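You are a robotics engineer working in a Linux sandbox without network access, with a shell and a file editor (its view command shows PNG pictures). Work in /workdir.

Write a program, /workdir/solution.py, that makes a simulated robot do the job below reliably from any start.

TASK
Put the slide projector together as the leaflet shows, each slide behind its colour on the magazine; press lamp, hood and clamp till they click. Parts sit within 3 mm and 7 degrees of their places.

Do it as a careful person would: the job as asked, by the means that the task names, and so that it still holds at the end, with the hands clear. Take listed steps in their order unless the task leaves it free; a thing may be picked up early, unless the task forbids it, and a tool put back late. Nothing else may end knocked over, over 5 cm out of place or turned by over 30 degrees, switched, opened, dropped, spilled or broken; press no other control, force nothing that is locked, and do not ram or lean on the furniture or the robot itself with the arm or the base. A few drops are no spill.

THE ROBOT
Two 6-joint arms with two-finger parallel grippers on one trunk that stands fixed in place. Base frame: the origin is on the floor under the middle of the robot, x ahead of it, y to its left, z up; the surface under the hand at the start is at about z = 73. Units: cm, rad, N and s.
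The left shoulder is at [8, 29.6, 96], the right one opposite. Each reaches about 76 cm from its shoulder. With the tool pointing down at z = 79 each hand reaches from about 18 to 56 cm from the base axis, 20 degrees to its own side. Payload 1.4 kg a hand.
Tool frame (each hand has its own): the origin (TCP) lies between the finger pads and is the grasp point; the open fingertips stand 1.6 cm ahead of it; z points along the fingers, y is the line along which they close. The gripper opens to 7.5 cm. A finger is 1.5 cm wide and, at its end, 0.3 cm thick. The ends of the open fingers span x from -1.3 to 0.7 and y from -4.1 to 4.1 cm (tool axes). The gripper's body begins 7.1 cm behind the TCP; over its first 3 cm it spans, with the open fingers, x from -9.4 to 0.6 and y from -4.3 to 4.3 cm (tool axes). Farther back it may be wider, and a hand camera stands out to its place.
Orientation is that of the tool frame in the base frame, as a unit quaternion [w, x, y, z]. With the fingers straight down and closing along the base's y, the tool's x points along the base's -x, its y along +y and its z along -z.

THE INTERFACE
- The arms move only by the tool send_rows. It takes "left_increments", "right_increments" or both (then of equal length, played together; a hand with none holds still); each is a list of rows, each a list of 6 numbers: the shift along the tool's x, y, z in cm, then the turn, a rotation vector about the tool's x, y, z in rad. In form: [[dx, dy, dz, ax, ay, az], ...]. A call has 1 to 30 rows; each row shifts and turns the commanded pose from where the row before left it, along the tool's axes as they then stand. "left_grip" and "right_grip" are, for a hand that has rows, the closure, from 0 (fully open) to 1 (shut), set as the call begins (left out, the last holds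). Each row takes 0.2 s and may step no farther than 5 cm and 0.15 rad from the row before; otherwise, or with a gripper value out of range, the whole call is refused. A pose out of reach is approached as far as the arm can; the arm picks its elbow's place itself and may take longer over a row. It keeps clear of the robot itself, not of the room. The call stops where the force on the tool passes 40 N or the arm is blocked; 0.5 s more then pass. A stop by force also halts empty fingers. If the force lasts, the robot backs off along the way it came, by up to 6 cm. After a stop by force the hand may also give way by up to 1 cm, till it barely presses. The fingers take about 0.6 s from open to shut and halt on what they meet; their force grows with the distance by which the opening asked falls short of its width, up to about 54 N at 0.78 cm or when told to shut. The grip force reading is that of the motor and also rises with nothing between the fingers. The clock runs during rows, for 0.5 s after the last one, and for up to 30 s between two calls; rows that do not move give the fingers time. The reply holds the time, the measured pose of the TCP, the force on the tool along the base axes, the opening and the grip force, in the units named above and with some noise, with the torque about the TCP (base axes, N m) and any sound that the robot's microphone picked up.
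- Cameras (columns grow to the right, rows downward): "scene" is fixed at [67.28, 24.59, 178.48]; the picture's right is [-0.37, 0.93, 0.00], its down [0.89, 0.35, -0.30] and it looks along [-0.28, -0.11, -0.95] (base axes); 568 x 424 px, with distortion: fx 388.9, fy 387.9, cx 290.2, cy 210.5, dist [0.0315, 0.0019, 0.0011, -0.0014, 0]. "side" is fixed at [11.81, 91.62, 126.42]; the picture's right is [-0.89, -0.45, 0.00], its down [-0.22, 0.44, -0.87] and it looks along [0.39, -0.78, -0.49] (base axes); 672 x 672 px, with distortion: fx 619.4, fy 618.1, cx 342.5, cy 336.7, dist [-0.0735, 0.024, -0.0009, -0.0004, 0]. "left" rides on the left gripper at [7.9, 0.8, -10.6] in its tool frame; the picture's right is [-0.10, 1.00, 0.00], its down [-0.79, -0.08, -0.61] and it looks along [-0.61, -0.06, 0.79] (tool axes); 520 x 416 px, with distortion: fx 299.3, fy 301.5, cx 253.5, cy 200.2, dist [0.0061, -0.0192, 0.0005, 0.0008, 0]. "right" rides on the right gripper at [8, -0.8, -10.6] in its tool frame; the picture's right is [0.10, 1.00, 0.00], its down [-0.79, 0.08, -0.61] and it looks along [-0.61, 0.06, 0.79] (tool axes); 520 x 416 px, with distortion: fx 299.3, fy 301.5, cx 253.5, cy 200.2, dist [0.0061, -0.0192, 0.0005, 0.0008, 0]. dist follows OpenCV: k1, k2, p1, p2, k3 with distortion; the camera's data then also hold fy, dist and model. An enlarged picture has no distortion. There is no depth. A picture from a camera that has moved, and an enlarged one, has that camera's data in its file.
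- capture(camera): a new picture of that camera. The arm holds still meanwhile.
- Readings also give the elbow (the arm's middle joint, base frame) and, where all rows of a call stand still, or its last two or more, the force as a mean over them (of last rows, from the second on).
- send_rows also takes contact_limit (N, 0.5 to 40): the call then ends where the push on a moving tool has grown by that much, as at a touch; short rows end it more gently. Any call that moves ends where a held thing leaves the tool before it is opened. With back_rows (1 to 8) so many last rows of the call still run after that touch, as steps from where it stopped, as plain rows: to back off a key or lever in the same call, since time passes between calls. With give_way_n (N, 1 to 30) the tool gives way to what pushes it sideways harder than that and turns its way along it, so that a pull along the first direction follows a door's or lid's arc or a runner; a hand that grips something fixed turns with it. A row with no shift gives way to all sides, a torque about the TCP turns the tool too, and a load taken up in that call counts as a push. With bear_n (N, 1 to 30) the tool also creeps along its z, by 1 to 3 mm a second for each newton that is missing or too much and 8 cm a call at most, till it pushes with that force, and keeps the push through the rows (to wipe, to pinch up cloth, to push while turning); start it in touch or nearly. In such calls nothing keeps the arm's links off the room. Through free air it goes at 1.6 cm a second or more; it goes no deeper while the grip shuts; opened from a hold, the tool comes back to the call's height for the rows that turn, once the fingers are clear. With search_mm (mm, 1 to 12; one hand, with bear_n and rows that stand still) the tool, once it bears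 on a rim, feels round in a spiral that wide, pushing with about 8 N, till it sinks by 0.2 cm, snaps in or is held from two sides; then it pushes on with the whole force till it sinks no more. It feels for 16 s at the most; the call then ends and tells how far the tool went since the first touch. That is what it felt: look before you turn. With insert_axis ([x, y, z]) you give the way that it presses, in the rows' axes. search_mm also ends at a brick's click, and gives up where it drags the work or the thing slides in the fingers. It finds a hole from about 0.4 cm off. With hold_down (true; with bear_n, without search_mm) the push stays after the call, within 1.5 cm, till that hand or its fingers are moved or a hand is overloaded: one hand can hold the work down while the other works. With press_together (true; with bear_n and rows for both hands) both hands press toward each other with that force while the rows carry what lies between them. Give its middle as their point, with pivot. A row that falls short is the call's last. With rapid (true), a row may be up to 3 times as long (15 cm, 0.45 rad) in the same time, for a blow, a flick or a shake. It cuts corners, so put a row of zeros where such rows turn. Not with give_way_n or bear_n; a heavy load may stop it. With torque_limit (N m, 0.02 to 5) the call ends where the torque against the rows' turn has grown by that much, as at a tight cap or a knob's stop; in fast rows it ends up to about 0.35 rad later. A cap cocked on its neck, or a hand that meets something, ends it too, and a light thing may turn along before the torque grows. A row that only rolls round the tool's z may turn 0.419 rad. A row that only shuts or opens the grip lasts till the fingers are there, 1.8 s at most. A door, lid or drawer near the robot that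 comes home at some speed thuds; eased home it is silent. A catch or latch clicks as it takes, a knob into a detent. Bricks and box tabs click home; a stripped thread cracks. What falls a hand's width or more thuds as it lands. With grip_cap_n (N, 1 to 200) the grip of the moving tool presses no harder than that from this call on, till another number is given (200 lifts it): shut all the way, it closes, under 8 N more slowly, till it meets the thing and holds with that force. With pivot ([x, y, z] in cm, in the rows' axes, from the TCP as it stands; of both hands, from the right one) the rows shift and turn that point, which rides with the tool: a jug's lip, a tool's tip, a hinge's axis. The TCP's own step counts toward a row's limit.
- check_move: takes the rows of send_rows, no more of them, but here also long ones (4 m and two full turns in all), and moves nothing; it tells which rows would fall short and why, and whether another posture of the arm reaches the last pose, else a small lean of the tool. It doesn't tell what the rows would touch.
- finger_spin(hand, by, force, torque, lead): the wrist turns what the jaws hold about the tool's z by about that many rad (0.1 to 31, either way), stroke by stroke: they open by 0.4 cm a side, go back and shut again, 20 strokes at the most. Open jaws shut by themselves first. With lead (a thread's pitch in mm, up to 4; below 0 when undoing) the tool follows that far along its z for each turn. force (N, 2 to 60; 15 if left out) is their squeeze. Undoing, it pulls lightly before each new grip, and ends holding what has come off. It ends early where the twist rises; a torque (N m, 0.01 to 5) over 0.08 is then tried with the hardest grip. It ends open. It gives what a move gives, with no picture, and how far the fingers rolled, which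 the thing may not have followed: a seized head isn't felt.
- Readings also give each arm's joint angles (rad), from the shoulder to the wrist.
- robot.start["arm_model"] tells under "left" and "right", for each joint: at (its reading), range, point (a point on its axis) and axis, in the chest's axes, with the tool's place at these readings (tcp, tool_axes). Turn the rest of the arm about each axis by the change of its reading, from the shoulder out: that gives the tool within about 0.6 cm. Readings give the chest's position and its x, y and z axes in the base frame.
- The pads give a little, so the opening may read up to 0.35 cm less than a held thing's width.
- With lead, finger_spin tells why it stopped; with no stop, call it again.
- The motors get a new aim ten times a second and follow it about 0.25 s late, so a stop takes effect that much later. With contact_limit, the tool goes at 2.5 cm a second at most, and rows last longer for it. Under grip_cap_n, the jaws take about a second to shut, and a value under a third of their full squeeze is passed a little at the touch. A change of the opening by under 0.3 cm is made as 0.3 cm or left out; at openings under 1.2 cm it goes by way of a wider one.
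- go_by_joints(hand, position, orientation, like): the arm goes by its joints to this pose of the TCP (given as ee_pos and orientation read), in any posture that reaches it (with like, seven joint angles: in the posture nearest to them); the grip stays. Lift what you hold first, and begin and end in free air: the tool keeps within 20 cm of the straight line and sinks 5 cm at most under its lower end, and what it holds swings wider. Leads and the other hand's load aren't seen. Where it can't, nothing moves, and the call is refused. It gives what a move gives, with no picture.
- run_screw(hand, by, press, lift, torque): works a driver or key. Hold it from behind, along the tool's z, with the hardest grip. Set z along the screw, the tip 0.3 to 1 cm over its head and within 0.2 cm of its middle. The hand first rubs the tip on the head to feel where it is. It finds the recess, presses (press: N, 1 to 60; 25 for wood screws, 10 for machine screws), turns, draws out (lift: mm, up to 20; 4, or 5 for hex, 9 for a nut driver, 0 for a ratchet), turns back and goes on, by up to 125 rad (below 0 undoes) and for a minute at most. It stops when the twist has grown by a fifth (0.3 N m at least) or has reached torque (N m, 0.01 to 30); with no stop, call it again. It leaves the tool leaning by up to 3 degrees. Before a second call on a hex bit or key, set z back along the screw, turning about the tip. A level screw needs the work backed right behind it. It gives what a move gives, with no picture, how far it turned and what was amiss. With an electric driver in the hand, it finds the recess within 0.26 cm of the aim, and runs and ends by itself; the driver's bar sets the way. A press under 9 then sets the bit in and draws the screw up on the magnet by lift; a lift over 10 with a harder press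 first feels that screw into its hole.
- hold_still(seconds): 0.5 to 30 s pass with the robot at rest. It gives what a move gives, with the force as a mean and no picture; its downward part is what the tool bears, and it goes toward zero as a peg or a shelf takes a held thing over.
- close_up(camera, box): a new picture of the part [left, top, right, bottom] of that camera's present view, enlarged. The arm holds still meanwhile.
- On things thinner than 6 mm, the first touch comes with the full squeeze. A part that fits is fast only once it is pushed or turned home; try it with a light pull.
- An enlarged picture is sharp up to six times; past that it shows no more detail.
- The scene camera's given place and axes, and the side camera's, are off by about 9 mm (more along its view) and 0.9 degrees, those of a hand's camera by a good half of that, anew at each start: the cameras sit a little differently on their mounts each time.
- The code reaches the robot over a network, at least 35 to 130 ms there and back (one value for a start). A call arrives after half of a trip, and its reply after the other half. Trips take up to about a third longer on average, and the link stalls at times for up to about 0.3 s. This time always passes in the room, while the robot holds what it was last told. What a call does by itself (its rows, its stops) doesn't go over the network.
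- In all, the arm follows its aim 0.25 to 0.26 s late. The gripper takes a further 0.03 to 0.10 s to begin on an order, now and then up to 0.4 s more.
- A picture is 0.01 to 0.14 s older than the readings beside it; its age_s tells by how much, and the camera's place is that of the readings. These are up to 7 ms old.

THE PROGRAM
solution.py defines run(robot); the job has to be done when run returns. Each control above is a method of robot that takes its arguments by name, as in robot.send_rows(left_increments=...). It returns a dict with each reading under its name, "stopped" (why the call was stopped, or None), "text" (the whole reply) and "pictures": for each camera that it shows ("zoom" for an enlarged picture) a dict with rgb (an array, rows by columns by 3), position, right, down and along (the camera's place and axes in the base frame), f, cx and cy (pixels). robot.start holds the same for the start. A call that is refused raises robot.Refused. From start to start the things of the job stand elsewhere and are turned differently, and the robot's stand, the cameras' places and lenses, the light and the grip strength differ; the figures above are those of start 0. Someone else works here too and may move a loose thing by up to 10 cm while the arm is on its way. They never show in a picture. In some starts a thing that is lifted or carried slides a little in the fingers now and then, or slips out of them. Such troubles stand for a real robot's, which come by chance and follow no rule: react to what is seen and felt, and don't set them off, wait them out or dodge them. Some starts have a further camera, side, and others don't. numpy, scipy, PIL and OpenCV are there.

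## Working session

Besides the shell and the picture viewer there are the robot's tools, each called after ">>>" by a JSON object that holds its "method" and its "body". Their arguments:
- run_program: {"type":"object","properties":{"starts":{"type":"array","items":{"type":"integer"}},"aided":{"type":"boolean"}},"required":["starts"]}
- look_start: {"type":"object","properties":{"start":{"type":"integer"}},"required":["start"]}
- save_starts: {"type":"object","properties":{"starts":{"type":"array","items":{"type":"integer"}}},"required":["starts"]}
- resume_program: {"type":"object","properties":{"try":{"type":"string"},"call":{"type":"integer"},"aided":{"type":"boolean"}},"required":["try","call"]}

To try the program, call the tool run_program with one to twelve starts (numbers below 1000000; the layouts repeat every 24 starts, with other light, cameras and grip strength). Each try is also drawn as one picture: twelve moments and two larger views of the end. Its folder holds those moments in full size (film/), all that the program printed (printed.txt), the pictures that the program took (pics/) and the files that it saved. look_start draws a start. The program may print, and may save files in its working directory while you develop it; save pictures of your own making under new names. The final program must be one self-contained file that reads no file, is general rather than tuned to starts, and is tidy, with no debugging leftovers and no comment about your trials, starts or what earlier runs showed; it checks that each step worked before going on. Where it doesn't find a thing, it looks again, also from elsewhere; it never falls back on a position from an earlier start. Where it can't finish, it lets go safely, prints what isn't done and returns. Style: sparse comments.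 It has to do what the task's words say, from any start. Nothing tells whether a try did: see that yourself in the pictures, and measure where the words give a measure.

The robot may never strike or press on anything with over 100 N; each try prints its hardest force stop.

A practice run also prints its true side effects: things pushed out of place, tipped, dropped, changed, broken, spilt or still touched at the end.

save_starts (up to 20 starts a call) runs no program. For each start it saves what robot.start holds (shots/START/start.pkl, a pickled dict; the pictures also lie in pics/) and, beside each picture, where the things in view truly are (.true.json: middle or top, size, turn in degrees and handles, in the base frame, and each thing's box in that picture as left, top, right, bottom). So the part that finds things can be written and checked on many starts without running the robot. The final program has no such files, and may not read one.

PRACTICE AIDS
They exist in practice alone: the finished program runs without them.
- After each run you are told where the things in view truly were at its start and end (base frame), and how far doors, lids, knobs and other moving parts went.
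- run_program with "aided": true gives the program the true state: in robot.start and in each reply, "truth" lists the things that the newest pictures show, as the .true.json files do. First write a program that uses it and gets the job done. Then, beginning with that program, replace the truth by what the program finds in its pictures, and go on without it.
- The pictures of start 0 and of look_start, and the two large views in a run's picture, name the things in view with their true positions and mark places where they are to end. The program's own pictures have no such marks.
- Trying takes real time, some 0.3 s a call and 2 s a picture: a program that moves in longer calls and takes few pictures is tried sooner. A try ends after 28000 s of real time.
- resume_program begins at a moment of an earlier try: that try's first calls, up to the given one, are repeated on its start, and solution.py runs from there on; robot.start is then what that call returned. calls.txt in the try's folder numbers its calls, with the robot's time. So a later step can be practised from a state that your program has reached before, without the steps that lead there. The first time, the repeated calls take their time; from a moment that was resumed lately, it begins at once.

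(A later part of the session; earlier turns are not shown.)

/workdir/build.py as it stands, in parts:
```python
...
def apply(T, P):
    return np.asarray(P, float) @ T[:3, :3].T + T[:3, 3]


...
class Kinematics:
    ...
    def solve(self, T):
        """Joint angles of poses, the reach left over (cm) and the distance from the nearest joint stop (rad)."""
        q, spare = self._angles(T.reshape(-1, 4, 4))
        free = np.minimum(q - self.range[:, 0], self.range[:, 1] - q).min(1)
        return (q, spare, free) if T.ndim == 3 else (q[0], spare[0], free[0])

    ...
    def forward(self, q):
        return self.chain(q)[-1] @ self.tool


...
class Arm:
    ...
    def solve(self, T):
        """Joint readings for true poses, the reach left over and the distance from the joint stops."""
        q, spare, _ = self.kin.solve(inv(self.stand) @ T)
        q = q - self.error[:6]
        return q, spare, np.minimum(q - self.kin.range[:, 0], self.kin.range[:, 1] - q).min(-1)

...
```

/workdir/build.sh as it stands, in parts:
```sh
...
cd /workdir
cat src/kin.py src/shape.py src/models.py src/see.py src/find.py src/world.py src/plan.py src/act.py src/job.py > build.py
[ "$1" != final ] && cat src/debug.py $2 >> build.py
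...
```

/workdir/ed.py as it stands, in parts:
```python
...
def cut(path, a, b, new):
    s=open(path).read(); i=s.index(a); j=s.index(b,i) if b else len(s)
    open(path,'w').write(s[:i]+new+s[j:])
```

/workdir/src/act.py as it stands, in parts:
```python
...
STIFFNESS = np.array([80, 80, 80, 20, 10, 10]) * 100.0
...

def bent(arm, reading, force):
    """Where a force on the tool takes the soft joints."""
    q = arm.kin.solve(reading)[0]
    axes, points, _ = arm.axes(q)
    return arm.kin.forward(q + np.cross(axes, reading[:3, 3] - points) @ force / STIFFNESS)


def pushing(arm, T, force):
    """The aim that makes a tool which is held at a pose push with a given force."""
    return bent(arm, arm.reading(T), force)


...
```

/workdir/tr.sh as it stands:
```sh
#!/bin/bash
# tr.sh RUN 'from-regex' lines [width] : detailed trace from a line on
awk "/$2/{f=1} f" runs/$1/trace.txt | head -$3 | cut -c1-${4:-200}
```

View /workdir/runs/023_start70/film.png

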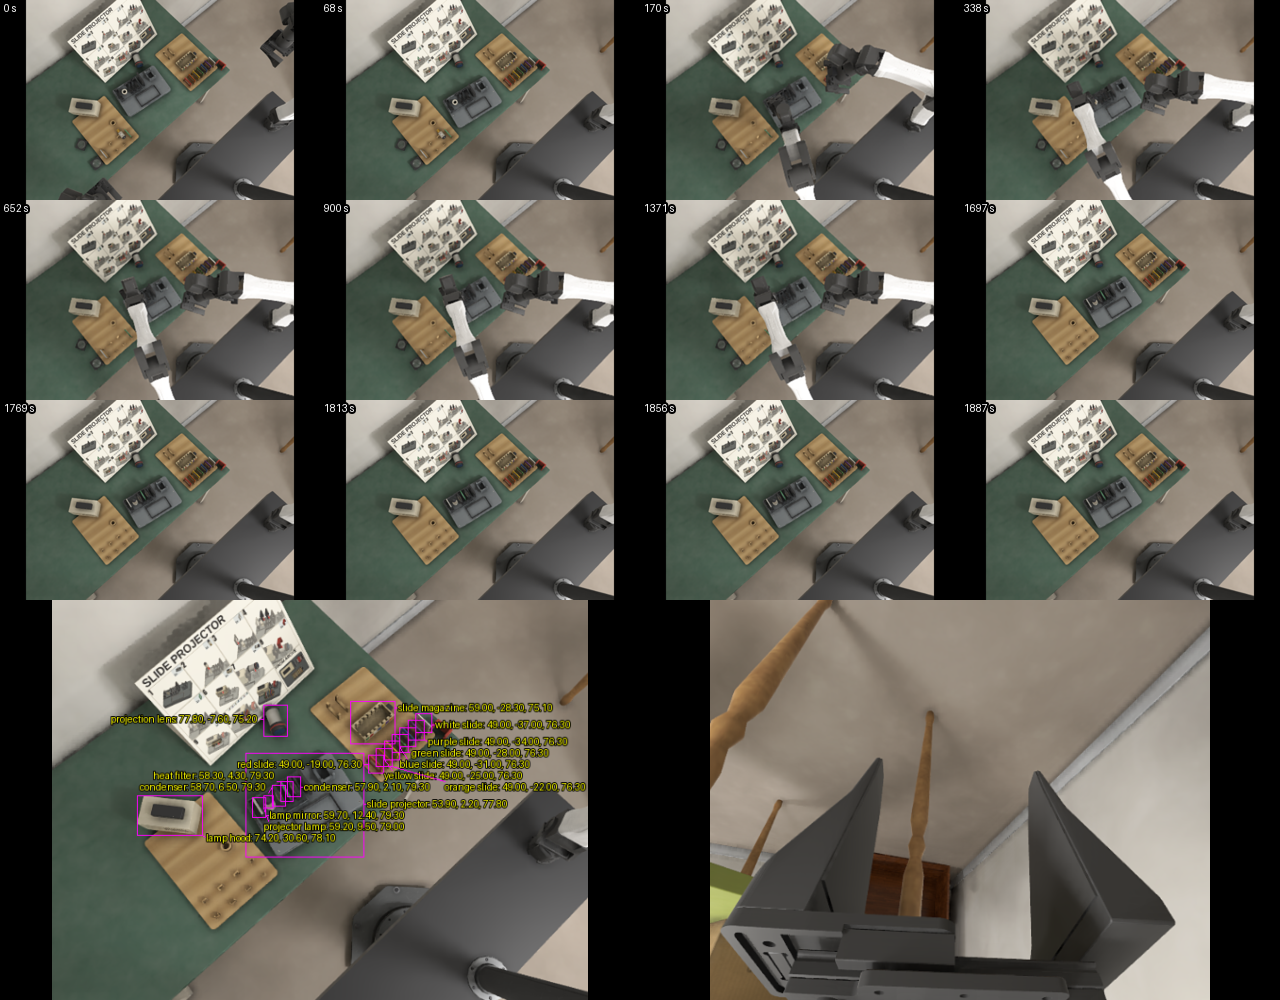

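```bash
cd /workdir && awk '/== hood/{f=1} /== lens/{f=0} f' runs/023_start64/trace.txt | grep -A8 'close_on' | grep -v '^--' | cut -c1-150 | sed 's/    @[0-9]* . .*\*/   */' | head -60; echo; awk '/== hood/{f=1} f' runs/023_start66/trace.txt | grep -A14 'close_on' | grep -v '^--' | sed 's/    @[0-9]* . .*\*/   */' | cut -c1-150 | head -30
```

```text
  close_on (call 220)
    #221 t=491.1 l n=10 [65.49, 33.55, 88.87] F[2.2, -0.1, 0.9] op=7.46/0.1 
    #222 t=495.3 l n=17 [66.15, 32.54, 85.14] F[2.2, 0.9, -0.1] op=7.46/0.1 
   *hood 0.76/655/c2 d=0.04,0.3
    #224 t=500.8 l n=21 [66.7, 31.19, 82.65] F[0.2, 0.5, -0.3] op=7.46/0.0 
    #225 t=505.0 l n=2 [67.12, 31.08, 83.6] F[1.1, -0.6, 0.9] op=0.0/26.5 
    #226 t=506.6 l n=2 [66.86, 31.1, 83.21] F[-0.7, 0.2, 0.1] op=7.46/0.1 
the fingers did not close on the hood
    #227 t=507.8 l n=1 [66.92, 30.99, 83.34] F[-5.3, -1.3, 1.8] op=7.46/0.1 
  close_on (call 243)
    #244 t=537.3 l n=10 [66.37, 34.04, 88.56] F[2.9, 1.1, 0.2] op=7.46/0.1 
    #245 t=541.5 l n=17 [66.92, 33.13, 84.76] F[0.7, -0.4, -0.3] op=7.46/0.1 
   *hood 0.76/728/c1 d=0.19,0.5
    #247 t=546.8 l n=20 [67.69, 31.97, 82.44] F[0.0, 0.0, -0.9] op=7.46/0.2 
    #248 t=550.8 l n=2 [68.25, 31.88, 83.55] F[2.3, -0.6, 1.6] op=0.0/0.1 
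    #249 t=552.5 l n=2 [67.77, 31.9, 82.86] F[-1.4, -0.6, -0.5] op=7.49/0.0 
the fingers did not close on the hood
    #250 t=553.4 l n=1 [67.8, 31.74, 82.86] F[4.8, 1.8, -1.0] op=7.49/0.1 
  close_on (call 265)
    #266 t=580.3 l n=13 [62.17, 38.71, 87.38] F[0.1, 0.2, -0.3] op=7.49/0.0 
    #267 t=584.3 l n=16 [62.69, 37.83, 85.17] F[1.3, 0.2, 0.2] op=7.49/0.0 
   *hood 0.81/787/c0 d=0.10,0.1
    #269 t=589.6 l n=20 [63.35, 36.78, 82.7] F[-0.7, -0.2, 0.3] op=7.49/0.1 
    #270 t=593.6 l n=2 [63.41, 36.94, 82.73] F[1.5, 0.7, 0.5] op=0.0/0.2 
    #271 t=595.3 l n=2 [63.3, 36.84, 82.63] F[0.5, -0.5, 0.6] op=7.46/0.0 
the fingers did not close on the hood
    #272 t=596.4 l n=1 [63.31, 36.82, 82.62] F[-0.8, 0.4, 0.2] op=7.46/0.1 
  close_on (call 287)
    #288 t=620.2 l n=11 [66.0, 33.51, 87.03] F[0.9, 0.0, -0.3] op=7.46/0.0 
    #289 t=624.2 l n=16 [66.59, 32.62, 84.6] F[0.5, 0.5, 0.4] op=7.46/0.0 
   *hood 0.80/815/c1 d=0.11,0.3
    #291 t=629.7 l n=20 [67.43, 31.73, 82.52] F[1.0, -0.1, -0.5] op=7.46/0.1 
    #292 t=632.7 l n=2 [67.66, 31.67, 83.0] F[0.5, 1.2, 1.2] op=2.96/26.3 
    #293 t=634.5 l n=5 [67.35, 31.56, 84.43] F[0.0, 0.5, -2.1] op=2.96/26.8 
    #294 t=637.1 l n=9 [67.05, 31.61, 94.6] F[-0.9, -0.2, -1.6] op=2.96/26.3 
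   *hood 0.45/229/c18 d=1.46,14.7

  close_on (call 248)
    #249 t=565.5 l n=12 [66.42, 40.42, 86.45] F[0.0, 0.0, -0.1] op=7.5/0.1 
    #250 t=569.5 l n=16 [67.01, 40.99, 84.02] F[-2.8, 0.9, 0.6] op=7.5/0.0 
   *hood 0.83/812/c0 d=0.11,0.2
    #252 t=575.0 l n=21 [67.77, 42.3, 81.46] F[-0.1, -0.3, 0.6] op=7.5/0.1 
    #253 t=578.3 l n=2 [67.83, 42.17, 81.66] F[-0.6, 0.6, 0.2] op=0.0/38.7 
    #254 t=580.0 l n=2 [67.8, 42.27, 81.68] F[-0.2, 0.2, -0.9] op=7.5/0.1 
the fingers did not close on the hood
    #255 t=581.0 l n=1 [67.79, 42.23, 81.68] F[-1.0, 0.8, -0.7] op=7.5/0.0 
    #256 t=583.1 l n=7 [66.44, 40.36, 85.87] F[2.2, 0.4, -1.6] op=7.5/0.1 
    #257 t=588.3 l n=22 [14.38, 59.56, 100.99] F[0.5, -0.8, -0.3] op=7.5/0.1 
    #258 t=593.5 r n=22 [14.89, -59.79, 100.89] F[0.9, 0.6, -0.1] op=7.5/0.1 
  stock @265
  *slide tra 0.66/524/c1 d=0.08,0.1
  *optics tr 0.78/402/c1 d=0.03,0.1
  close_on (call 268)
    #269 t=611.2 l n=13 [69.3, 47.21, 89.01] F[-5.1, 0.5, 0.5] op=7.5/0.0 
    #270 t=615.5 l n=18 [69.93, 48.24, 83.69] F[0.0, 0.1, -0.3] op=7.5/0.1 
   *hood 0.78/697/c1 d=0.22,0.6
    #272 t=620.8 l n=20 [70.5, 49.72, 81.75] F[-1.7, -0.7, -0.2] op=7.5/0.1 
    #273 t=624.3 l n=14 [70.53, 49.75, 81.49] F[-0.1, -0.2, -0.3] op=7.5/0.0 
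    #274 t=628.1 l n=2 [70.99, 50.27, 83.16] F[1.8, 0.6, -0.4] op=0.0/38.1 stopped in row 1 (left hand): the held thing left the tool; the commanded p
the left arm was stopped: stopped in row 1 (left hand): the held thing left the tool; the commanded pose is now the measured one
    #275 t=629.1 l n=1 [70.99, 50.27, 83.12] F[0.6, -0.5, 0.1] op=0.0/38.3 
    #276 t=631.6 l n=9 [69.42, 47.9, 87.94] F[-2.6, 0.7, -0.9] op=0.0/39.1 
    #277 t=636.8 l n=22 [14.71, 59.75, 101.53] F[0.0, 0.4, -0.2] op=0.0/38.4 
  stock @284
  *slide tra 0.67/553/c0 d=0.03,0.0
  *optics tr 0.77/400/c1 d=0.01,0.0
  *projector 0.45/900/c0 d=0.01,0.0
```

```bash
cd /workdir && ./tr.sh 023_start71 '== hood' 34 230 | tail -26
```

```text
  close_on (call 200)
    #201 t=440.2 l n=12 [63.4, 42.01, 86.79] F[0.2, -0.3, 0.0] op=7.5/0.1 
    #202 t=444.2 l n=16 [63.88, 41.33, 84.43] F[-2.2, -1.0, -0.4] op=7.5/0.1 
    @203 l   projector 0.45/206/c5 d=0.22,0.3;   optics tr 0.86/67/c3 d=0.19,0.2;  *hood 0.75/784/c1 d=0.19,0.2
    #204 t=449.7 l n=21 [64.83, 39.99, 82.23] F[0.0, -0.5, -0.3] op=7.5/0.1 
    #205 t=452.6 l n=2 [64.96, 40.18, 82.32] F[-1.0, -0.8, -0.8] op=2.96/29.7 
    #206 t=454.4 l n=5 [64.88, 40.26, 84.1] F[5.1, 2.3, -2.2] op=2.96/28.9 
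    #207 t=457.0 l n=8 [64.68, 40.41, 93.39] F[-4.0, -1.7, -1.8] op=2.96/29.0 
    @208 l   projector 0.50/211/c3 d=0.45,0.7;   slide tra 0.49/92/c1 d=0.15,0.2;  *hood 0.54/319/c5 d=1.10,0.7
  plan_place L g=0 w=2.96 cost=0.89 skew=0 tilts 0>61  0.0s
  set_in (call 208)
    #209 t=462.1 l n=19 [52.0, 10.37, 94.13] F[0.5, -0.7, -1.5] op=2.96/29.6 
  post_witness (call 209)
    @210 l  *hood 0.57/326/c0 d=0.01,0.1
the projector is not where it was
    #211 t=466.2 l n=14 [42.58, 32.67, 90.5] F[0.6, 0.7, -1.2] op=2.96/29.5 
    #212 t=471.2 r n=21 [14.13, -60.05, 101.2] F[-0.3, 0.8, -1.5] op=7.5/0.1 
  stock @220
  *slide tra 0.64/541/c1 d=0.02,0.0
  *optics tr 0.73/353/c0 d=0.02,0.0
  *projector 0.51/900/c0 d=0.01,0.0
found missing []
    @221 l   projector 0.54/796/c0 d=0.15,0.2;   optics tr 0.68/255/c0 d=0.02,0.0;  *hood 0.76/323/c0 d=0.00,0.0
  plan_place L g=0 w=2.96 cost=0.88 skew=0 tilts 0>61  0.0s
  set_in (call 221)
    #222 t=480.4 l n=19 [51.7, 10.26, 94.33] F[0.2, 0.3, -0.2] op=2.96/29.4 
```

```bash
cd /workdir && for r in 68 70; do echo $r; awk '/== lamp/{f=1} /== mirror/{f=0} f' runs/023_start$r/trace.txt | grep -v '^    \|approach\|close_on\|set_in\|post_w\|open_and\|^  \*' | cut -c1-130 | awk '{k=$1 $2 $3; if (k!=p) print; p=k}'; done | head -80; for r in 51 63 64 65 66 69 71; do echo $r $(awk '/== lamp/{f=1} /== mirror/{f=0} f' runs/023_start$r/trace.txt | grep 'in_seat True\|snap' | cut -c1-90); done
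```

```text
68
 == lamp (call 23, t=43.4)
  in_seat False [22.56 -4.93 89.89] [  2.9  -13.05   1.06]
  plan_haul R g=207 w=0.80 cost=0.27 skew=0 tilts 15>15 via [50.18 -4.16 73.01] up [ 0. -0.  1.] 0.1s
  plan_pick L g=147 w=2.20 cost=4.84 skew=0 tilts 8>8 via [48.  14.  74.1] up [-1.  0.  0.] 1.4s
  plan_place L g=0 w=2.11 cost=4.41 skew=0 tilts 0>7 via [48.  14.  74.1] up [-1.  0.  0.] 1.2s
  in_seat False [27.98 -4.81 90.26] [ 10.92 -14.82   1.24]
  plan_haul R g=209 w=0.80 cost=0.21 skew=0 tilts 7>7 via [50.1  -3.84 72.99] up [-0.  0.  1.] 0.0s
  plan_pick R g=684 w=2.20 cost=1.46 skew=0 tilts 45>45  0.3s
  plan_place R g=0 w=2.11 cost=0.52 skew=0 tilts 0>44  0.1s
  in_seat True [0.02 0.14 0.17] [-8.09  3.98  3.14]
  press
no click lamp
  press
no click lamp
  plan_pick R g=114 w=2.20 cost=0.31 skew=0 tilts 22>22  0.3s
  plan_place R g=0 w=2.11 cost=0.08 skew=0 tilts 0>23  0.1s
  in_seat True [0.03 0.12 0.33] [-8.08  3.97  3.12]
  press
  clicked True
  in_seat True [0.02 0.07 0.42] [-8.1   3.98  3.07]
70
 == lamp (call 24, t=36.9)
  in_seat False [22.37 -4.17 90.54] [-21.94 -10.92   1.84]
  plan_haul L g=35 w=0.80 cost=1.22 skew=0 tilts 52>52 via [50.9  -0.07 73.  ] up [ 0. -0.  1.] 0.1s
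the projector is not where it was
  stock @40
found projector[54.3  1.8 77.8] missing []
  in_seat False [17.77 -4.16 90.57] [-23.11  -3.38   1.86]
  plan_pick L g=680 w=2.20 cost=5.76 skew=0 tilts 32>30 via [47.3  17.93 74.1 ] up [-1.  0.  0.] 1.0s
  plan_place L g=0 w=2.08 cost=4.24 skew=0 tilts 0>30 via [57.52 40.95 74.9 ] up [-1.  0.  0.] 0.6s
  in_seat False [28.96 -4.04 90.16] [-39.24  -2.83   1.96]
  plan_pick L g=234 w=2.20 cost=1.45 skew=0 tilts 23>67  0.2s
  plan_place L g=0 w=2.11 cost=1.32 skew=0 tilts 0>68  0.1s
  in_seat True [0.01 0.14 0.2 ] [-8.1   4.01  3.14]
  press
no click lamp
  press
no click lamp
  plan_pick L g=128 w=2.20 cost=0.29 skew=0 tilts 30>30  0.2s
  plan_place L g=0 w=2.11 cost=0.10 skew=0 tilts 0>29  0.1s
  in_seat True [0.01 0.14 0.04] [-8.1   4.01  3.14]
  press
no click lamp
  press
no click lamp
  plan_pick L g=128 w=2.20 cost=0.29 skew=0 tilts 30>30  0.3s
  plan_place L g=0 w=2.08 cost=0.10 skew=0 tilts 0>29  0.1s
  in_seat True [0.02 0.13 0.02] [-8.08  3.99  3.13]
  press
no click lamp
  press
no click lamp
  plan_pick L g=128 w=2.20 cost=0.29 skew=0 tilts 30>30  0.3s
  plan_place L g=0 w=2.11 cost=0.09 skew=0 tilts 0>29  0.1s
  in_seat True [0.04 0.12 0.1 ] [-8.11  3.96  3.12]
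  press
no click lamp
  press
no click lamp
  plan_pick L g=128 w=2.20 cost=0.29 skew=0 tilts 30>30  0.3s
  plan_place L g=0 w=2.08 cost=0.10 skew=0 tilts 0>29  0.1s
  in_seat True [0.04 0.11 0.14] [-8.13  3.96  3.11]
  press
no click lamp
  press
no click lamp
  plan_pick L g=128 w=2.20 cost=0.29 skew=0 tilts 30>30  0.3s
  plan_place L g=0 w=2.08 cost=0.10 skew=0 tilts 0>30  0.1s
  in_seat True [0.02 0.12 0.09] [-8.08  4.    3.12]
  press
no click lamp
  press
no click lamp
  plan_pick L g=128 w=2.20 cost=0.29 skew=0 tilts 30>30  0.2s
  plan_place L g=0 w=2.08 cost=0.09 skew=0 tilts 0>29  0.1s
  in_seat True [0.01 0.12 0.08] [-8.1   3.99  3.12]
  press
no click lamp
  press
51 in_seat True [0.02 0.14 0.03] [-8.08 4. 3.14] #100 t=242.9 l n=3 [44.12, 16.73, 83.65] F[-0.4, -0.6, 14.9] op=0.0/38.5 heard: snap in_seat True [0.03 0.08 0.13] [-8.07 4.01 3.08]
63 in_seat True [0.05 0.12 0.26] [-8.14 3.98 3.12] #60 t=137.9 l n=3 [48.29, 14.38, 83.37] F[0.5, -0.3, 14.2] op=0.0/15.6 heard: snap in_seat True [0.03 0.05 0.28] [-8.13 4. 3.05]
64 in_seat True [0.04 0.11 0.25] [-8.14 4. 3.11] #106 t=240.5 l n=3 [48.6, 8.43, 83.31] F[-0.4, 0.1, 18.7] op=0.0/41.7 heard: snap in_seat True [0.03 0.06 0.34] [-8.13 4.01 3.06]
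65 in_seat True [0.02 0.14 0.22] [-8.1 4.03 3.14] #102 t=240.5 l n=4 [52.35, 14.51, 83.33] F[-0.9, -0.3, 18.2] op=0.0/31.5 heard: snap in_seat True [0.03 0.09 0.07] [-8.09 4.03 3.09]
66 in_seat True [0.05 0.1 0.15] [-8.14 3.97 3.1 ] #78 t=180.3 l n=3 [50.52, 21.15, 83.38] F[0.9, 0.1, 9.5] op=0.0/0.1 heard: snap in_seat True [0.02 0.06 0.07] [-8.11 3.98 3.06]
69 in_seat True [0.03 0.11 0.27] [-8.07 4. 3.12] #117 t=288.2 l n=3 [48.68, 9.82, 83.02] F[-2.7, 1.2, 9.2] op=0.0/33.4 heard: snap in_seat True [0.03 0.08 0.16] [-8.07 4.01 3.08]
71 in_seat True [0.02 0.11 0.22] [-8.07 4.02 3.11] #86 t=201.8 l n=15 [58.7, 11.05, 83.75] F[-1.5, 0.7, 1.7] op=0.0/46.1 heard: snap in_seat True [0.04 0.08 0.6 ] [-8.05 4.05 3.08]
```

```bash
cd /workdir && cat src/world.py
```

```text
class Filter:
    """One Kalman filter for the errors of the arms and cameras and for the poses of all that stands free."""

    def __init__(self):
        self.cov, self.blocks = np.zeros((0, 0)), {}

    def reset(self, owner, cov):
        if owner not in self.blocks:
            self.blocks[owner] = slice(len(self.cov), len(self.cov) + len(cov))
            self.cov = np.pad(self.cov, (0, len(cov)))
        k = self.blocks[owner]
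        self.cov[k], self.cov[:, k] = 0, 0
        self.cov[k, k] = cov

    def loosen(self, owner, cov, keep=1.0):
        k = self.blocks[owner]
        self.cov[k] *= np.reshape(keep, (-1, 1))
        self.cov[:, k] *= keep
        self.cov[k, k] += cov

    def rows(self, terms):
        H = np.zeros((6, len(self.cov)))
        for owner, J in terms:
            H[:, self.blocks[owner]] += J
        return H

    def doubt(self, terms):
        H = self.rows(terms)
        return H @ self.cov @ H.T

    def tie(self, owner, terms, cov):
        """Lets an owner's error be the given sum of other errors, plus some of its own."""
        self.reset(owner, cov)
        H, k = self.rows(terms), self.blocks[owner]
        across = H @ self.cov
        self.cov[k] += across
        self.cov[:, k] += across.T
        self.cov[k, k] += across @ H.T

    def update(self, terms, info, vector, noise):
        H = self.rows(terms)
        gain = self.cov @ H.T @ np.linalg.inv(np.eye(6) + info @ (H @ self.cov @ H.T + noise))
        self.cov -= gain @ info @ H @ self.cov
        self.cov = (self.cov + self.cov.T) / 2
        step = gain @ vector
        for owner, k in self.blocks.items():
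            owner.nudge(step[k])


def both(T):
    return np.kron(np.eye(2), T[:3, :3])


class Place:
    """An estimated pose, free or riding on a parent."""

    def __init__(self, local, parent=None):
        self.local, self.parent = local, parent

    @property
    def pose(self):
        return self.parent.pose @ self.local if self.parent else self.local

    def nudge(self, delta):
        self.local = moved(self.local, delta)

    def terms(self, point):
        """How each estimated error moves a point that rides on this place."""
        own = carry(self.pose[:3, 3], point)
        return [(self, own @ both(self.parent.pose)), *self.parent.terms(point)] if self.parent else [(self, own)]


class Thing(Place):
    def __init__(self, name, pose):
        super().__init__(pose)
        self.name, self.kind = name, name.rstrip(' 12')
        self.model, self.seen = MODELS[self.kind], 0

    @property
    def centre(self):
        return apply(self.pose, self.model.centre)


def pose_of(picture):
    return frame(Rot.from_matrix(np.stack([picture[k] for k in ('right', 'down', 'along')], 1)).as_matrix(), picture['position'])


class Arm:
    """Where a hand truly is, from its readings and the estimated errors of its joints and its mounting."""

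    DOUBT = np.concatenate([np.full(6, 0.04), np.full(3, 0.5), np.full(3, 0.014), np.full(6, 0.005), np.full(6, 0.003)]) ** 2
    MASSES = np.array([0, 0.7, 0.7, 0.4, 0.4, 0.7]) * 0.098

    def __init__(self, side, start):
        self.side, self.kin = side, Kinematics(start['arm_model'][side], np.array(start['chest position']))
        self.error = np.zeros(len(self.DOUBT))
        self.set(self.take(start))
        picture = start['pictures'][side]
        self.lens = {k: picture[k] for k in ('f', 'cx', 'cy')} | {'size': np.array(picture['rgb'].shape[1::-1])}
        self.mount = inv(self.read) @ pose_of(picture)
        self.camera = Place(self.mount, self)
        self.aim, self.rests, self.width = self.read, 3, 0.0

    def take(self, reply):
        w, x, y, z = reply[self.side + '_orientation']
        self.opening, self.squeeze = reply[self.side + '_opening'], reply[self.side + '_grasp_force']
        self.force = np.array(reply[self.side + '_wrist_force'])
        return frame(Rot.from_quat([x, y, z, w]).as_matrix(), reply[self.side + '_ee_pos'])

    def set(self, read):
        self.read, self.q = read, self.kin.solve(read)[0]
        self.nudge(0)

    def axes(self, q):
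        """The joints' axes, points on them, and the torque of the arm's weight on each."""
        links = [np.eye(4), *self.kin.chain(q)]
        axes = np.array([T[:3, :3] @ a for T, a in zip(links, self.kin.axis)])
        points = np.array([apply(T, p) for T, p in zip(links, self.kin.point)])
        weights = np.array([apply(T, p) for T, p in zip(links[1:], self.kin.point[[1, 2, 3, 4, 5, 5]])])
        torque = [np.cross(weights[j:] - points[j], -EZ).T @ self.MASSES[j:] @ axes[j] for j in range(6)]
        return axes, points, np.array(torque)

    def skeleton(self, q):
        joints, T = self.axes(q)[1], self.kin.forward(q)
        hand = apply(T, [(0, 0, 0), (0, 0, 4), (7, 0, -11), (-6, 0, -8), (-4.4, 0, -15)])
        return np.vstack([np.linspace(joints[2], joints[3], 4), joints[4], hand])

    def hides(self, eye, thing):
        return thing.parent is self or np.linalg.norm(np.cross(self.skeleton(self.q) - eye, unit(thing.centre - eye)), axis=1).min() < 7

    def offsets(self, q):
        return self.error[:6] + self.error[12:18] * self.axes(q)[2] + self.error[18:]

    def nudge(self, delta):
        self.error = self.error + delta
        self.stand = moved(shift(self.kin.base), self.error[6:12]) @ shift(-self.kin.base)
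        self.pose = self.stand @ self.kin.forward(self.q + self.offsets(self.q)) @ inv(self.kin.forward(self.q)) @ self.read

    def terms(self, point):
        axes, points, torque = self.axes(self.q + self.error[:6])
        J = np.vstack([np.cross(axes, point - points).T, axes.T])
        return [(self, np.hstack([J, carry(self.kin.base, point), J * torque, J]))]

    def solve(self, T):
        """Joint readings for true poses, the reach left over and the distance from the joint stops."""
        q, spare, _ = self.kin.solve(inv(self.stand) @ T)
        q = q - self.error[:6]
        return q, spare, np.minimum(q - self.kin.range[:, 0], self.kin.range[:, 1] - q).min(-1)

    def true(self, q):
        return self.stand @ self.kin.forward(q + self.error[:6])

    def reading(self, T):
        q = self.solve(T)[0]
        return self.kin.forward(q + self.error[:6] - self.offsets(q))


FLAT = spread([0, 0, 0.03], [0.1, 0.1, 0])
BLUR = spread(0.02, 0.1)


def in_range(P):
    return 15 < P[0] < 105 and abs(P[1]) < 80


class World:
    """What is known about the arms, the cameras and the things on the table."""

    def __init__(self, start):
        self.filter, self.things, self.last_seen = Filter(), {}, {}
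        self.arms = [Arm(side, start) for side in ('left', 'right')]
        for arm in self.arms:
            self.filter.reset(arm, np.diag(arm.DOUBT))
            self.filter.reset(arm.camera, spread(0.45, 0.4))
        self.overhead = Place(pose_of(start['pictures']['scene']))
        A = both(self.overhead.pose)
        self.filter.reset(self.overhead, A @ spread([0.4, 0.4, 1.3], 0.6) @ A.T)
        self.outline, self.looks, self.missed, self.refuted = np.zeros((0, 3)), 0, [], []

    def __getitem__(self, name):
        return self.things[name]

    def scene(self, without=(), hands=False):
        out = [(t.model, t.pose) for t in self.things.values() if t not in without] + [(BEAM, np.eye(4))]
        return out + [(finger_model(round(arm.opening, 2)), arm.pose) for arm in self.arms if hands]

    def riders(self, place):
        return [r for t in self.things.values() if t.parent is place for r in (t, *self.riders(t))]

    def follow(self, arm, read):
        """Takes a new reading; the play in the joints is drawn anew as they turn."""
        before = arm.q
        arm.set(read)
        keep = np.ones(len(arm.DOUBT))
        keep[18:] = np.exp(-(np.abs(arm.q - before) + 0.3 * np.abs(arm.q - before).max()) / 0.3)
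        self.filter.loosen(arm, np.diag(arm.DOUBT * (1 - keep ** 2)), keep)
        arm.nudge(arm.error * (keep - 1))

    def level(self, P):
        """The height of what lies under points: the table, a tray or the projector's deck."""
        height = np.zeros(np.shape(P)[:-1])
        for name, half, top in (('optics tray', (10.7, 15), BOARD), ('slide tray', (10.7, 15), BOARD), ('projector', (13.5, 8.8), DECK)):
            if name in self.things:
                height = np.maximum(height, top * (np.abs(apply(inv(self[name].pose), P)[..., :2]) < half).all(-1))
        return TOP + height

    def seen_from(self, camera, place):
        point = place.pose[:3, 3]
        return place.terms(point) + [(owner, -J) for owner, J in camera.terms(point)]

    def absorb(self, view, camera, place, result, noise=BLUR):
        """Takes a fit into the filter; it must have been made with the camera's present pose."""
        seen, cov = inv(camera.pose) @ result.pose, self.filter.cov
        for _ in range(1 + 2 * (np.abs(difference(result.pose, place.pose)).max() > 0.5)):
            self.filter.cov = cov.copy()
            vector = result.info @ difference(camera.pose @ seen, place.pose) + result.pull
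            self.filter.update(self.seen_from(camera, place), result.info, vector, noise)
        view.pose = camera.pose

    def measure(self, view, camera, thing, extra=0, start=None):
        """Fits a thing near where it is believed to be."""
        cov, riders = 2.5 * self.filter.doubt(self.seen_from(camera, thing)) + spread(0.08, 0.4) + extra, self.riders(thing)
        return fit(view, thing.model, thing.pose, cov, self.scene([thing, *riders], True), [(t.model, inv(thing.pose) @ t.pose) for t in riders], start)

    def upset(self, thing):
        """How a thing may have moved unseen: slid in the fingers, been pushed along the table, or knocked."""
        if isinstance(thing.parent, Arm):
            point, cov = np.array([0, 0, 0.7]), spread([0.5, 0.03, 0.5], [1.5, 10, 1.5])
        else:
            point = apply(thing.local, thing.model.centre)
            cov = spread([3.5, 3.5, 0.01], [0.05, 0.05, 10]) if thing.model.radius > 10 else spread([0.8, 0.8, 0.4], 12)
        lever = carry(point, thing.local[:3, 3])
        return lever @ cov @ lever.T

    def confirm(self, view, camera, thing, suspect=False):
        """Measures a thing, also farther off where it fits badly or is suspect, and learns from a good fit."""
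        result = self.measure(view, camera, thing)
        if result.count > 40 and not result.good:
            result = max(result, self.measure(view, camera, thing, start=result.pose), key=lambda f: f.merit)
        among_likes = thing.kind in PLATES and isinstance(thing.parent, Thing)
        if (suspect and not among_likes) or (result.count > 150 and not result.good and thing.parent is None):
            wide, A = self.upset(thing), both(thing.parent.pose) if thing.parent else np.eye(6)
            other = self.measure(view, camera, thing, A @ wide @ A.T)
            least = result.support + (0.1 if result.good else 0.05 if result.fair else -0.02)
            if isinstance(thing.parent, Thing):
                least = max(result.support + 0.12, 0.55) if other.count > 100 else 1
            if other.good and other.support > least:
                self.filter.loosen(thing, wide)
                result = other
        if result.good or (result.fair and suspect):
            ray = 0.015 * (thing.centre - view.eye) / thing.model.radius
            self.absorb(view, camera, thing, result, BLUR + np.pad(np.outer(ray, ray), (0, 3)) + spread(0, 1.5 / thing.model.radius))
            thing.seen = self.looks
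        elif result.count > 150 and result.support < 0.22 and thing.model.radius > 5:
            self.missed.append(thing)
        return result

    def observe(self, view, camera, focus=None):
        """Learns from all that a view shows, the large things first; returns the fit of the thing in focus."""
        self.looks, self.missed = self.looks + 1, []
        loose = [t for t in self.things.values() if t is not focus and t.name != 'leaflet' and (t.parent is None or t.model.radius > 5)]
        near = [t for t in loose if view.depth(t.centre) > 3 and view.holds(view.project(t.centre), -t.model.radius * view.f / view.depth(t.centre))]
        counts = {t: len(Edges(view, t.model, t.pose, self.scene([t], True), 8).index) for t in near}
        for thing in sorted(near, key=lambda t: -counts[t] * t.model.radius ** 0.5):
            if counts[thing] >= 20:
                self.confirm(view, camera, thing)
        return self.confirm(view, camera, focus, True) if focus else None

    def put(self, name, pose, cov, parent=None):
        thing = self.things.setdefault(name, Thing(name, pose))
        thing.parent, thing.local = parent, inv(parent.pose) @ pose if parent else pose
        A = both(inv(parent.pose)) if parent else np.eye(6)
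        self.filter.reset(thing, A @ cov @ A.T)
        return thing

    def forget(self, thing):
        self.last_seen[thing.name] = self.things.pop(thing.name).centre

    def hand_over(self, thing, parent, cov):
        """Lets a thing ride on another parent, or on none, from where it now is."""
        pose = thing.pose
        terms = thing.terms(pose[:3, 3]) + [(o, -J) for o, J in (parent.terms(pose[:3, 3]) if parent else [])]
        A = both(inv(parent.pose)) if parent else np.eye(6)
        own = sum(J for o, J in terms if o is thing)
        cov = cov + self.filter.doubt([(thing, own)])
        self.filter.tie(thing, [(o, A @ J) for o, J in terms if o is not thing], A @ cov @ A.T)
        thing.parent, thing.local = parent, inv(parent.pose) @ pose if parent else pose

    def adopt(self, view, camera, name, result):
        """Starts a thing anew from a fit; large things lie flat on the table."""
        T, model = result.pose, MODELS[name.rstrip(' 12')]
        if model.radius > 10:
            flat = frame(rot(EZ, np.arctan2(T[1, 0], T[0, 0])), T[:3, 3] + (T[:3, 3] - view.eye) * (TOP - T[2, 3]) / (T[2, 3] - view.eye[2]))
            thing = self.put(name, flat, FLAT + spread([5, 5, 0], [0, 0, 10]))
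        else:
            lever = carry(apply(T, model.centre), T[:3, 3])
            thing = self.put(name, T, lever @ spread([3, 3, 0.35], [5, 5, 15]) @ lever.T)
        self.absorb(view, camera, thing, result, BLUR if model.radius > 10 and name != 'leaflet' else 9 * BLUR + spread(0.3, 1) * (name == 'leaflet'))
        return thing

    def oddness(self, name, T):
        """How much speaks against a pose: another thing is there, it was not there before, or it is on the dark projector."""
        model = MODELS[name.rstrip(' 12')]
        centre, core = apply(T, model.centre), apply(T, 0.3 * model.centre + 0.7 * model.skin(0.8))
        others = [t for t in self.things.values() if t.name != name and model.radius < 10]
        shared = max([(t.model.distance(apply(inv(t.pose), core + 0.6 * EZ * (t.model.radius > 10))) < 0.12).mean() for t in others], default=0)
        refuted = sum(n == name and np.linalg.norm(P - centre) < 1.5 for n, P in self.refuted)
        return (shared > 0.35) + 0.15 * (refuted + (name != 'projector' and self.on_deck(centre)))

    def on_deck(self, P):
        return self.level(P) > TOP + BOARD

    def discover(self, survey, camera, name, least=0.3):
        """Looks for a thing all over a view, and starts it anew where it is found."""
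        kind, thing = name.rstrip(' 12'), self.things.get(name)
        scene = self.scene([thing, *self.riders(thing)] if thing else [], True)
        if MODELS[kind].radius > 10:
            found = survey.find(kind, scene, allowed=in_range, count=2)
        else:
            over_deck = lambda P: self.on_deck(P + (survey.view.eye - P) * (DECK + 1) / (survey.view.eye[2] - TOP))
            found = survey.find(kind, scene, self.level, lambda P: in_range(P) and not over_deck(P), 4)
            found += survey.find(kind, scene, lambda P: TOP + DECK, over_deck, 2)
        merit, result = max(((f.merit - self.oddness(name, f.pose), f) for f in found), key=lambda pair: pair[0])
        if merit > least:
            thing = self.adopt(survey.view, camera, name, result)
            survey.take(thing.model, thing.pose)
        return merit > least

    def find_trays(self, survey):
        """Finds the two trays and what stands in their holders."""
        view = survey.view
        first = survey.find('board', self.scene(), allowed=in_range)[0].pose
        second = survey.find('board', self.scene(), allowed=lambda P: in_range(P) and np.linalg.norm(P - first[:3, 3]) > 25)[0].pose
        ways = [[T, T @ turn(EZ, np.pi)] for T in (first, second)]
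        holder = lambda T, x: T @ shift(x, HOLDER_Y, BOARD + 2.5)
        colours = lambda T: np.array([[survey.agreement(MODELS[c], holder(T, x)) for c in LABELS] for x, _ in SLIDE_HOLDERS])
        k, slides = max(((k, T) for k in (0, 1) for T in ways[k]), key=lambda way: colours(way[1]).max(1).sum())
        optics = max(ways[1 - k], key=lambda T: sum(survey.check(name, holder(T, x), spread(0.2, 2), self.scene()).merit
                                                    for name, x in (('mirror', -7.5), ('filter', 7.5))))
        for name, T in (('slide tray', inv(view.pose) @ slides), ('optics tray', inv(view.pose) @ optics)):
            result = survey.check(name, view.pose @ T, spread([0.3, 0.3, 0.7], 1), self.scene())
            if result.merit > 0.3:
                self.adopt(view, self.overhead, name, result)
        held, around = [], self.scene()
        if 'optics tray' in self.things:
            held += [(name, holder(self['optics tray'].pose, x), 'optics tray', 0.15) for name, x in (('mirror', -7.5), ('filter', 7.5))]
        if 'slide tray' in self.things:
            T = self['slide tray'].pose
            held += [(LABELS[c], holder(T, SLIDE_HOLDERS[h][0]), 'slide tray', 0.15) for h, c in zip(*linear_sum_assignment(-colours(T)))]
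            held.append(('lens', T @ shift(LENS_REST[0] + LENS_OFFSET, LENS_REST[1], 3.31), 'slide tray', 0.5))
        for name, T, tray, least in held:
            if survey.check(name, T, spread(0.08, 1), around + [(MODELS[n], P) for n, P, _, _ in held if n != name]).merit > least:
                survey.take(self.put(name, T, spread([0.06, 0.06, 0.03], [1.5, 1.5, 1]), self[tray]).model, T)

    def take_stock(self, survey, fitted=()):
        """Checks what is known against a view from overhead, and looks for all that is missing or has moved."""
        view, merits = survey.view, {}
        self.looks += 1
        for thing in sorted(self.things.values(), key=lambda t: -t.model.radius):
            if thing.model.radius > 10:
                merits[thing.name] = float(thing.name == 'leaflet' or self.confirm(view, self.overhead, thing, True).good)
            elif thing.name not in fitted and not any(arm.hides(view.eye, thing) for arm in self.arms):
                merits[thing.name] = survey.check(thing.kind, thing.pose, spread(0.15, 2), self.scene([thing], True)).merit + 0.2 * bool(thing.parent)
            if 'tray' not in thing.name and merits.get(thing.name, 1) > 0.35:
                survey.take(thing.model, thing.pose, 0 if thing.name == 'projector' else -1)
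        if not merits.get('projector'):
            self.discover(survey, self.overhead, 'projector')
        if not any('tray' in name for name in self.things):
            self.find_trays(survey)
        for name in ('leaflet', 'hood', 'magazine', 'lens', 'clamp', 'lamp', 'condenser 1', 'condenser 2', 'mirror', 'filter', *LABELS):
            if name not in self.things or merits.get(name, 1) <= 0.35:
                self.discover(survey, self.overhead, name, 0.45 if name in self.things else 0.3)
        if not len(self.outline):
            self.outline = view.on_level(survey.outline, TOP)
```

```bash
cd /workdir && for r in 68 70; do echo $r; awk '/== lamp/{f=1} /== mirror/{f=0} f' runs/023_start$r/trace.txt | awk '/^  press/{f=1;n++} /no click|clicked/{f=0; print} f && (n==1 || n==3 || n==13 || n==14)' | sed 's/    @[0-9]* . .*\*/   */' | cut -c1-130 | grep -v 'op=[2-9]'; done | head -90
```

```text
68
  press
   *lamp 0.69/69/c0 d=0.02,0.1
    #114 t=278.8 r n=17 [57.2, -10.61, 84.43] F[1.4, -0.1, -0.4] op=0.0/11.6 
   *lamp 0.69/61/c0 d=0.01,0.1
    #116 t=282.8 r n=14 [57.16, -10.89, 84.16] F[0.4, -0.1, 0.2] op=0.0/11.8 
    #117 t=285.4 r n=9 [57.4, -10.66, 83.95] F[0.4, 0.3, 0.2] op=0.0/11.5 
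    #118 t=287.4 r n=6 [57.18, -10.69, 83.72] F[-3.3, -1.3, 5.6] op=0.0/11.5 
    #119 t=289.2 r n=5 [57.31, -10.38, 83.58] F[-1.6, -0.7, 9.9] op=0.0/11.8 
    #120 t=290.8 r n=4 [57.26, -10.42, 83.47] F[-1.3, -0.8, 13.5] op=0.0/11.5 
    #121 t=292.5 r n=4 [57.13, -10.43, 83.33] F[-3.8, -0.7, 17.8] op=0.0/11.3 
    #122 t=294.1 r n=4 [57.03, -10.4, 83.22] F[-4.0, -1.6, 22.1] op=0.0/11.3 
    #123 t=296.9 r n=10 [56.7, -10.5, 82.46] F[-5.4, -1.3, 27.1] op=0.0/10.9 
    #124 t=300.0 r n=12 [56.64, -10.46, 82.31] F[-5.3, -2.9, 32.8] op=0.0/11.3 
    #125 t=303.5 r n=13 [57.39, -10.2, 83.8] F[-2.6, -2.1, 2.6] op=0.0/11.3 
no click lamp
no click lamp
  press
   *lamp 0.71/67/c0 d=0.00,0.1
    #172 t=409.0 r n=17 [57.14, -10.66, 84.47] F[0.1, 0.1, 0.2] op=0.0/9.1 
   *lamp 0.69/64/c0 d=0.01,0.1
    #174 t=413.0 r n=14 [57.15, -10.66, 84.42] F[2.0, 0.9, 0.6] op=0.0/8.7 
    #175 t=415.7 r n=10 [57.48, -10.71, 83.95] F[0.8, 0.5, 0.8] op=0.0/8.5 
    #176 t=417.7 r n=6 [57.19, -10.58, 83.73] F[1.9, 0.2, 5.8] op=0.0/8.9 
    #177 t=419.4 r n=5 [57.37, -10.35, 83.6] F[-1.1, -0.7, 8.4] op=0.0/8.5 
    #178 t=421.1 r n=4 [57.24, -10.24, 83.45] F[-4.1, -1.6, 13.9] op=0.0/8.1 
    #179 t=422.6 r n=4 [57.25, -10.39, 83.37] F[-1.2, -1.0, 18.4] op=0.0/8.7 
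    #180 t=424.2 r n=4 [57.11, -10.45, 83.18] F[-2.6, -2.2, 22.6] op=0.0/8.7 
    #181 t=427.0 r n=10 [56.62, -10.75, 82.42] F[-4.4, -2.2, 25.5] op=0.0/8.5  heard: snap
    #182 t=429.9 r n=11 [57.22, -10.68, 83.72] F[-0.3, 0.0, 3.1] op=0.0/8.9 
  clicked True
70
  press
   *lamp 0.66/69/c1 d=0.02,0.1
    #90 t=200.5 l n=17 [58.84, 9.29, 84.09] F[-0.5, 0.3, 0.4] op=0.0/25.9 
   *lamp 0.65/62/c0 d=0.01,0.1
    #92 t=204.8 l n=14 [58.88, 9.11, 84.13] F[0.4, 0.2, 0.0] op=0.0/25.8 
    #93 t=207.6 l n=10 [59.14, 9.06, 83.68] F[0.7, 0.7, 1.1] op=0.0/25.8 
    #94 t=209.6 l n=6 [59.18, 9.38, 83.45] F[-4.0, 1.2, 4.6] op=0.0/25.3 
    #95 t=211.4 l n=5 [59.33, 9.19, 83.3] F[-1.3, -0.6, 9.8] op=0.0/25.7 
    #96 t=213.2 l n=5 [59.29, 9.24, 83.18] F[-1.6, 0.9, 13.0] op=0.0/25.9 
    #97 t=215.0 l n=5 [59.24, 9.3, 83.08] F[-1.4, 0.0, 19.9] op=0.0/25.6 
    #98 t=216.8 l n=5 [59.11, 9.29, 82.91] F[-3.4, 1.0, 21.7] op=0.0/26.0 
    #99 t=219.8 l n=11 [58.95, 9.35, 82.46] F[-3.5, 1.0, 25.9] op=0.0/25.9 
    #100 t=224.1 l n=12 [58.88, 9.35, 81.97] F[-3.5, 0.4, 28.8] op=0.0/26.0 
    #101 t=227.5 l n=13 [58.79, 9.31, 81.8] F[-4.3, 1.3, 34.9] op=0.0/26.1 
    #102 t=231.3 l n=15 [59.69, 9.04, 83.55] F[-0.6, 0.3, 3.7] op=0.0/26.0 
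no click lamp
no click lamp
  press
   *lamp 0.68/69/c1 d=0.02,0.2
    #147 t=325.7 l n=17 [58.88, 9.24, 84.21] F[-1.6, 0.6, 0.3] op=0.0/9.6 
   *lamp 0.64/58/c0 d=0.01,0.1
    #149 t=329.9 l n=14 [58.94, 9.16, 84.19] F[-0.4, -0.2, 0.7] op=0.0/9.8 
    #150 t=332.7 l n=10 [59.13, 9.01, 83.69] F[-0.5, 0.4, 0.7] op=0.0/9.3 
    #151 t=334.8 l n=6 [59.17, 9.09, 83.52] F[3.6, -0.6, 6.5] op=0.0/9.9 
    #152 t=336.5 l n=5 [59.28, 9.24, 83.32] F[-1.7, -0.9, 8.4] op=0.0/9.9 
    #153 t=338.3 l n=5 [59.26, 9.25, 83.22] F[-1.1, 1.4, 15.0] op=0.0/10.1 
    #154 t=340.1 l n=5 [59.08, 9.22, 83.05] F[-2.1, 1.4, 17.0] op=0.0/10.0 
    #155 t=341.9 l n=5 [59.05, 9.31, 82.9] F[-5.7, 1.9, 23.5] op=0.0/9.5 
    #156 t=344.9 l n=11 [58.83, 9.29, 82.37] F[-3.9, 0.2, 26.4] op=0.0/10.1 
    #157 t=348.1 l n=12 [58.74, 9.21, 81.96] F[-3.5, 0.3, 31.5] op=0.0/10.1 
    #158 t=351.5 l n=13 [58.73, 9.36, 81.81] F[-6.1, 1.3, 36.2] op=0.0/9.5 
    #159 t=355.4 l n=15 [59.74, 9.16, 83.6] F[2.9, -0.4, 5.0] op=0.0/10.0 
no click lamp
no click lamp
no click lamp
no click lamp
no click lamp
no click lamp
no click lamp
no click lamp
no click lamp
no click lamp
  press
   *lamp 0.69/72/c1 d=0.02,0.2
    #426 t=926.1 l n=17 [58.71, 9.14, 84.06] F[1.0, -0.1, 0.2] op=0.0/32.0  stops so far: 1, the hardest at 40 N
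   *lamp 0.63/64/c0 d=0.02,0.1
    #428 t=930.1 l n=14 [58.69, 8.97, 83.97] F[-4.1, 1.2, 0.6] op=0.0/31.3  stops so far: 1, the hardest at 40 N
    #429 t=932.7 l n=9 [59.0, 9.06, 83.7] F[-0.4, -0.1, 0.9] op=0.0/31.4  stops so far: 1, the hardest at 40 N
    #430 t=934.7 l n=6 [59.09, 9.18, 83.48] F[0.6, -0.1, 5.6] op=0.0/31.2  stops so far: 1, the hardest at 40 N
    #431 t=936.5 l n=5 [59.3, 9.18, 83.34] F[0.6, -0.5, 9.6] op=0.0/31.1  stops so far: 1, the hardest at 40 N
    #432 t=938.3 l n=5 [59.2, 9.2, 83.17] F[-1.6, 0.6, 13.8] op=0.0/31.1  stops so far: 1, the hardest at 40 N
    #433 t=940.1 l n=5 [59.08, 9.08, 83.04] F[-3.8, 0.8, 18.0] op=0.0/31.4  stops so far: 1, the hardest at 40 N
    #434 t=941.9 l n=5 [59.0, 9.28, 82.8] F[-2.4, 1.4, 22.0] op=0.0/31.5  stops so far: 1, the hardest at 40 N
    #435 t=944.8 l n=11 [58.87, 9.36, 82.36] F[-3.7, 2.1, 25.7] op=0.0/30.9  stops so far: 1, the hardest at 40 N
    #436 t=948.0 l n=12 [58.73, 9.32, 81.96] F[-5.1, 2.8, 29.9] op=0.0/30.7  stops so far: 1, the hardest at 40 N
    #437 t=951.5 l n=13 [58.67, 9.26, 81.81] F[-5.9, 2.8, 35.4] op=0.0/31.1  stops so far: 1, the hardest at 40 N
    #438 t=955.3 l n=15 [59.49, 8.93, 83.53] F[-3.7, 1.6, 4.2] op=0.0/31.0  stops so far: 1, the hardest at 40 N
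no click lamp
```

```bash
cd /workdir && cat ed.py && python - <<'E'
from ed import *
cut('src/act.py','def bent(','def pushing(','''def bent(arm, reading, force, point=(0, 0, 0.7)):
    """Where a force on a point of the tool takes the soft joints."""
    q = arm.kin.solve(reading)[0]
    axes, points, _ = arm.axes(q + arm.error[:6])
    levers = apply(arm.kin.forward(q + arm.error[:6]), point) - points
    return arm.kin.forward(q + np.cross(axes, levers) @ (force @ arm.stand[:3, :3]) / STIFFNESS)


''')
E
grep -n "def bent" -A12 src/act.py; sed -n 1,12p runs/023_start70/calls.txt; grep -n "^ *8[0-9]\b" runs/023_start70/calls.txt | cut -c1-100; grep -n "#8[0-9] " runs/023_start70/trace.txt | cut -c1-100
```

```text
def sub(path, old, new, count=1):
    s=open(path).read()
    assert old in s, (path, old[:60])
    open(path,'w').write(s.replace(old,new) if count==0 else s.replace(old,new,count))
def cut(path, a, b, new):
    s=open(path).read(); i=s.index(a); j=s.index(b,i) if b else len(s)
    open(path,'w').write(s[:i]+new+s[j:])
63:def bent(arm, reading, force, point=(0, 0, 0.7)):
64-    """Where a force on a point of the tool takes the soft joints."""
65-    q = arm.kin.solve(reading)[0]
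66-    axes, points, _ = arm.axes(q + arm.error[:6])
67-    levers = apply(arm.kin.forward(q + arm.error[:6]), point) - points
68-    return arm.kin.forward(q + np.cross(axes, levers) @ (force @ arm.stand[:3, :3]) / STIFFNESS)
69-
70-
71-def pushing(arm, T, force):
72-    """The aim that makes a tool which is held at a pose push with a given force."""
73-    return bent(arm, arm.reading(T), force)
74-
75-
1 3.4 s send_rows
2 6.8 s send_rows
3 7.0 s capture
4 7.1 s close_up
5 7.2 s close_up
6 7.3 s close_up
7 7.4 s close_up
8 7.5 s close_up
9 7.6 s close_up
10 7.7 s close_up
11 7.8 s close_up
12 14.4 s send_rows
80:80 178.4 s send_rows
81:81 179.4 s send_rows
82:82 180.8 s send_rows
83:83 184.4 s send_rows
84:84 186.6 s send_rows
85:85 186.8 s close_up
86:86 190.3 s send_rows
87:87 190.6 s close_up
88:88 195.8 s send_rows
89:89 196.0 s close_up
93:    #80 t=178.4 l n=15 [58.57, 9.44, 80.19] F[-0.8, 0.7, 0.1] op=2.11/26.1 
96:    #81 t=179.4 l n=1 [58.53, 9.3, 80.22] F[1.5, 0.1, -1.2] op=2.11/25.5 
97:    #82 t=180.8 l n=2 [58.58, 9.48, 80.19] F[-0.2, 0.5, -0.1] op=2.71/0.0 
98:    #83 t=184.4 l n=14 [57.71, 9.76, 81.8] F[0.4, -0.3, 0.2] op=2.71/0.1 
99:    #84 t=186.6 l n=7 [55.84, 10.05, 88.45] F[-0.6, -0.2, -0.9] op=2.71/0.0 
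101:    #86 t=190.3 l n=12 [54.45, 12.07, 86.46] F[-2.7, 0.6, -1.7] op=7.49/0.0 
105:    #88 t=195.8 l n=20 [58.76, 9.22, 87.32] F[-1.3, 0.9, -0.4] op=3.0/0.0 
```

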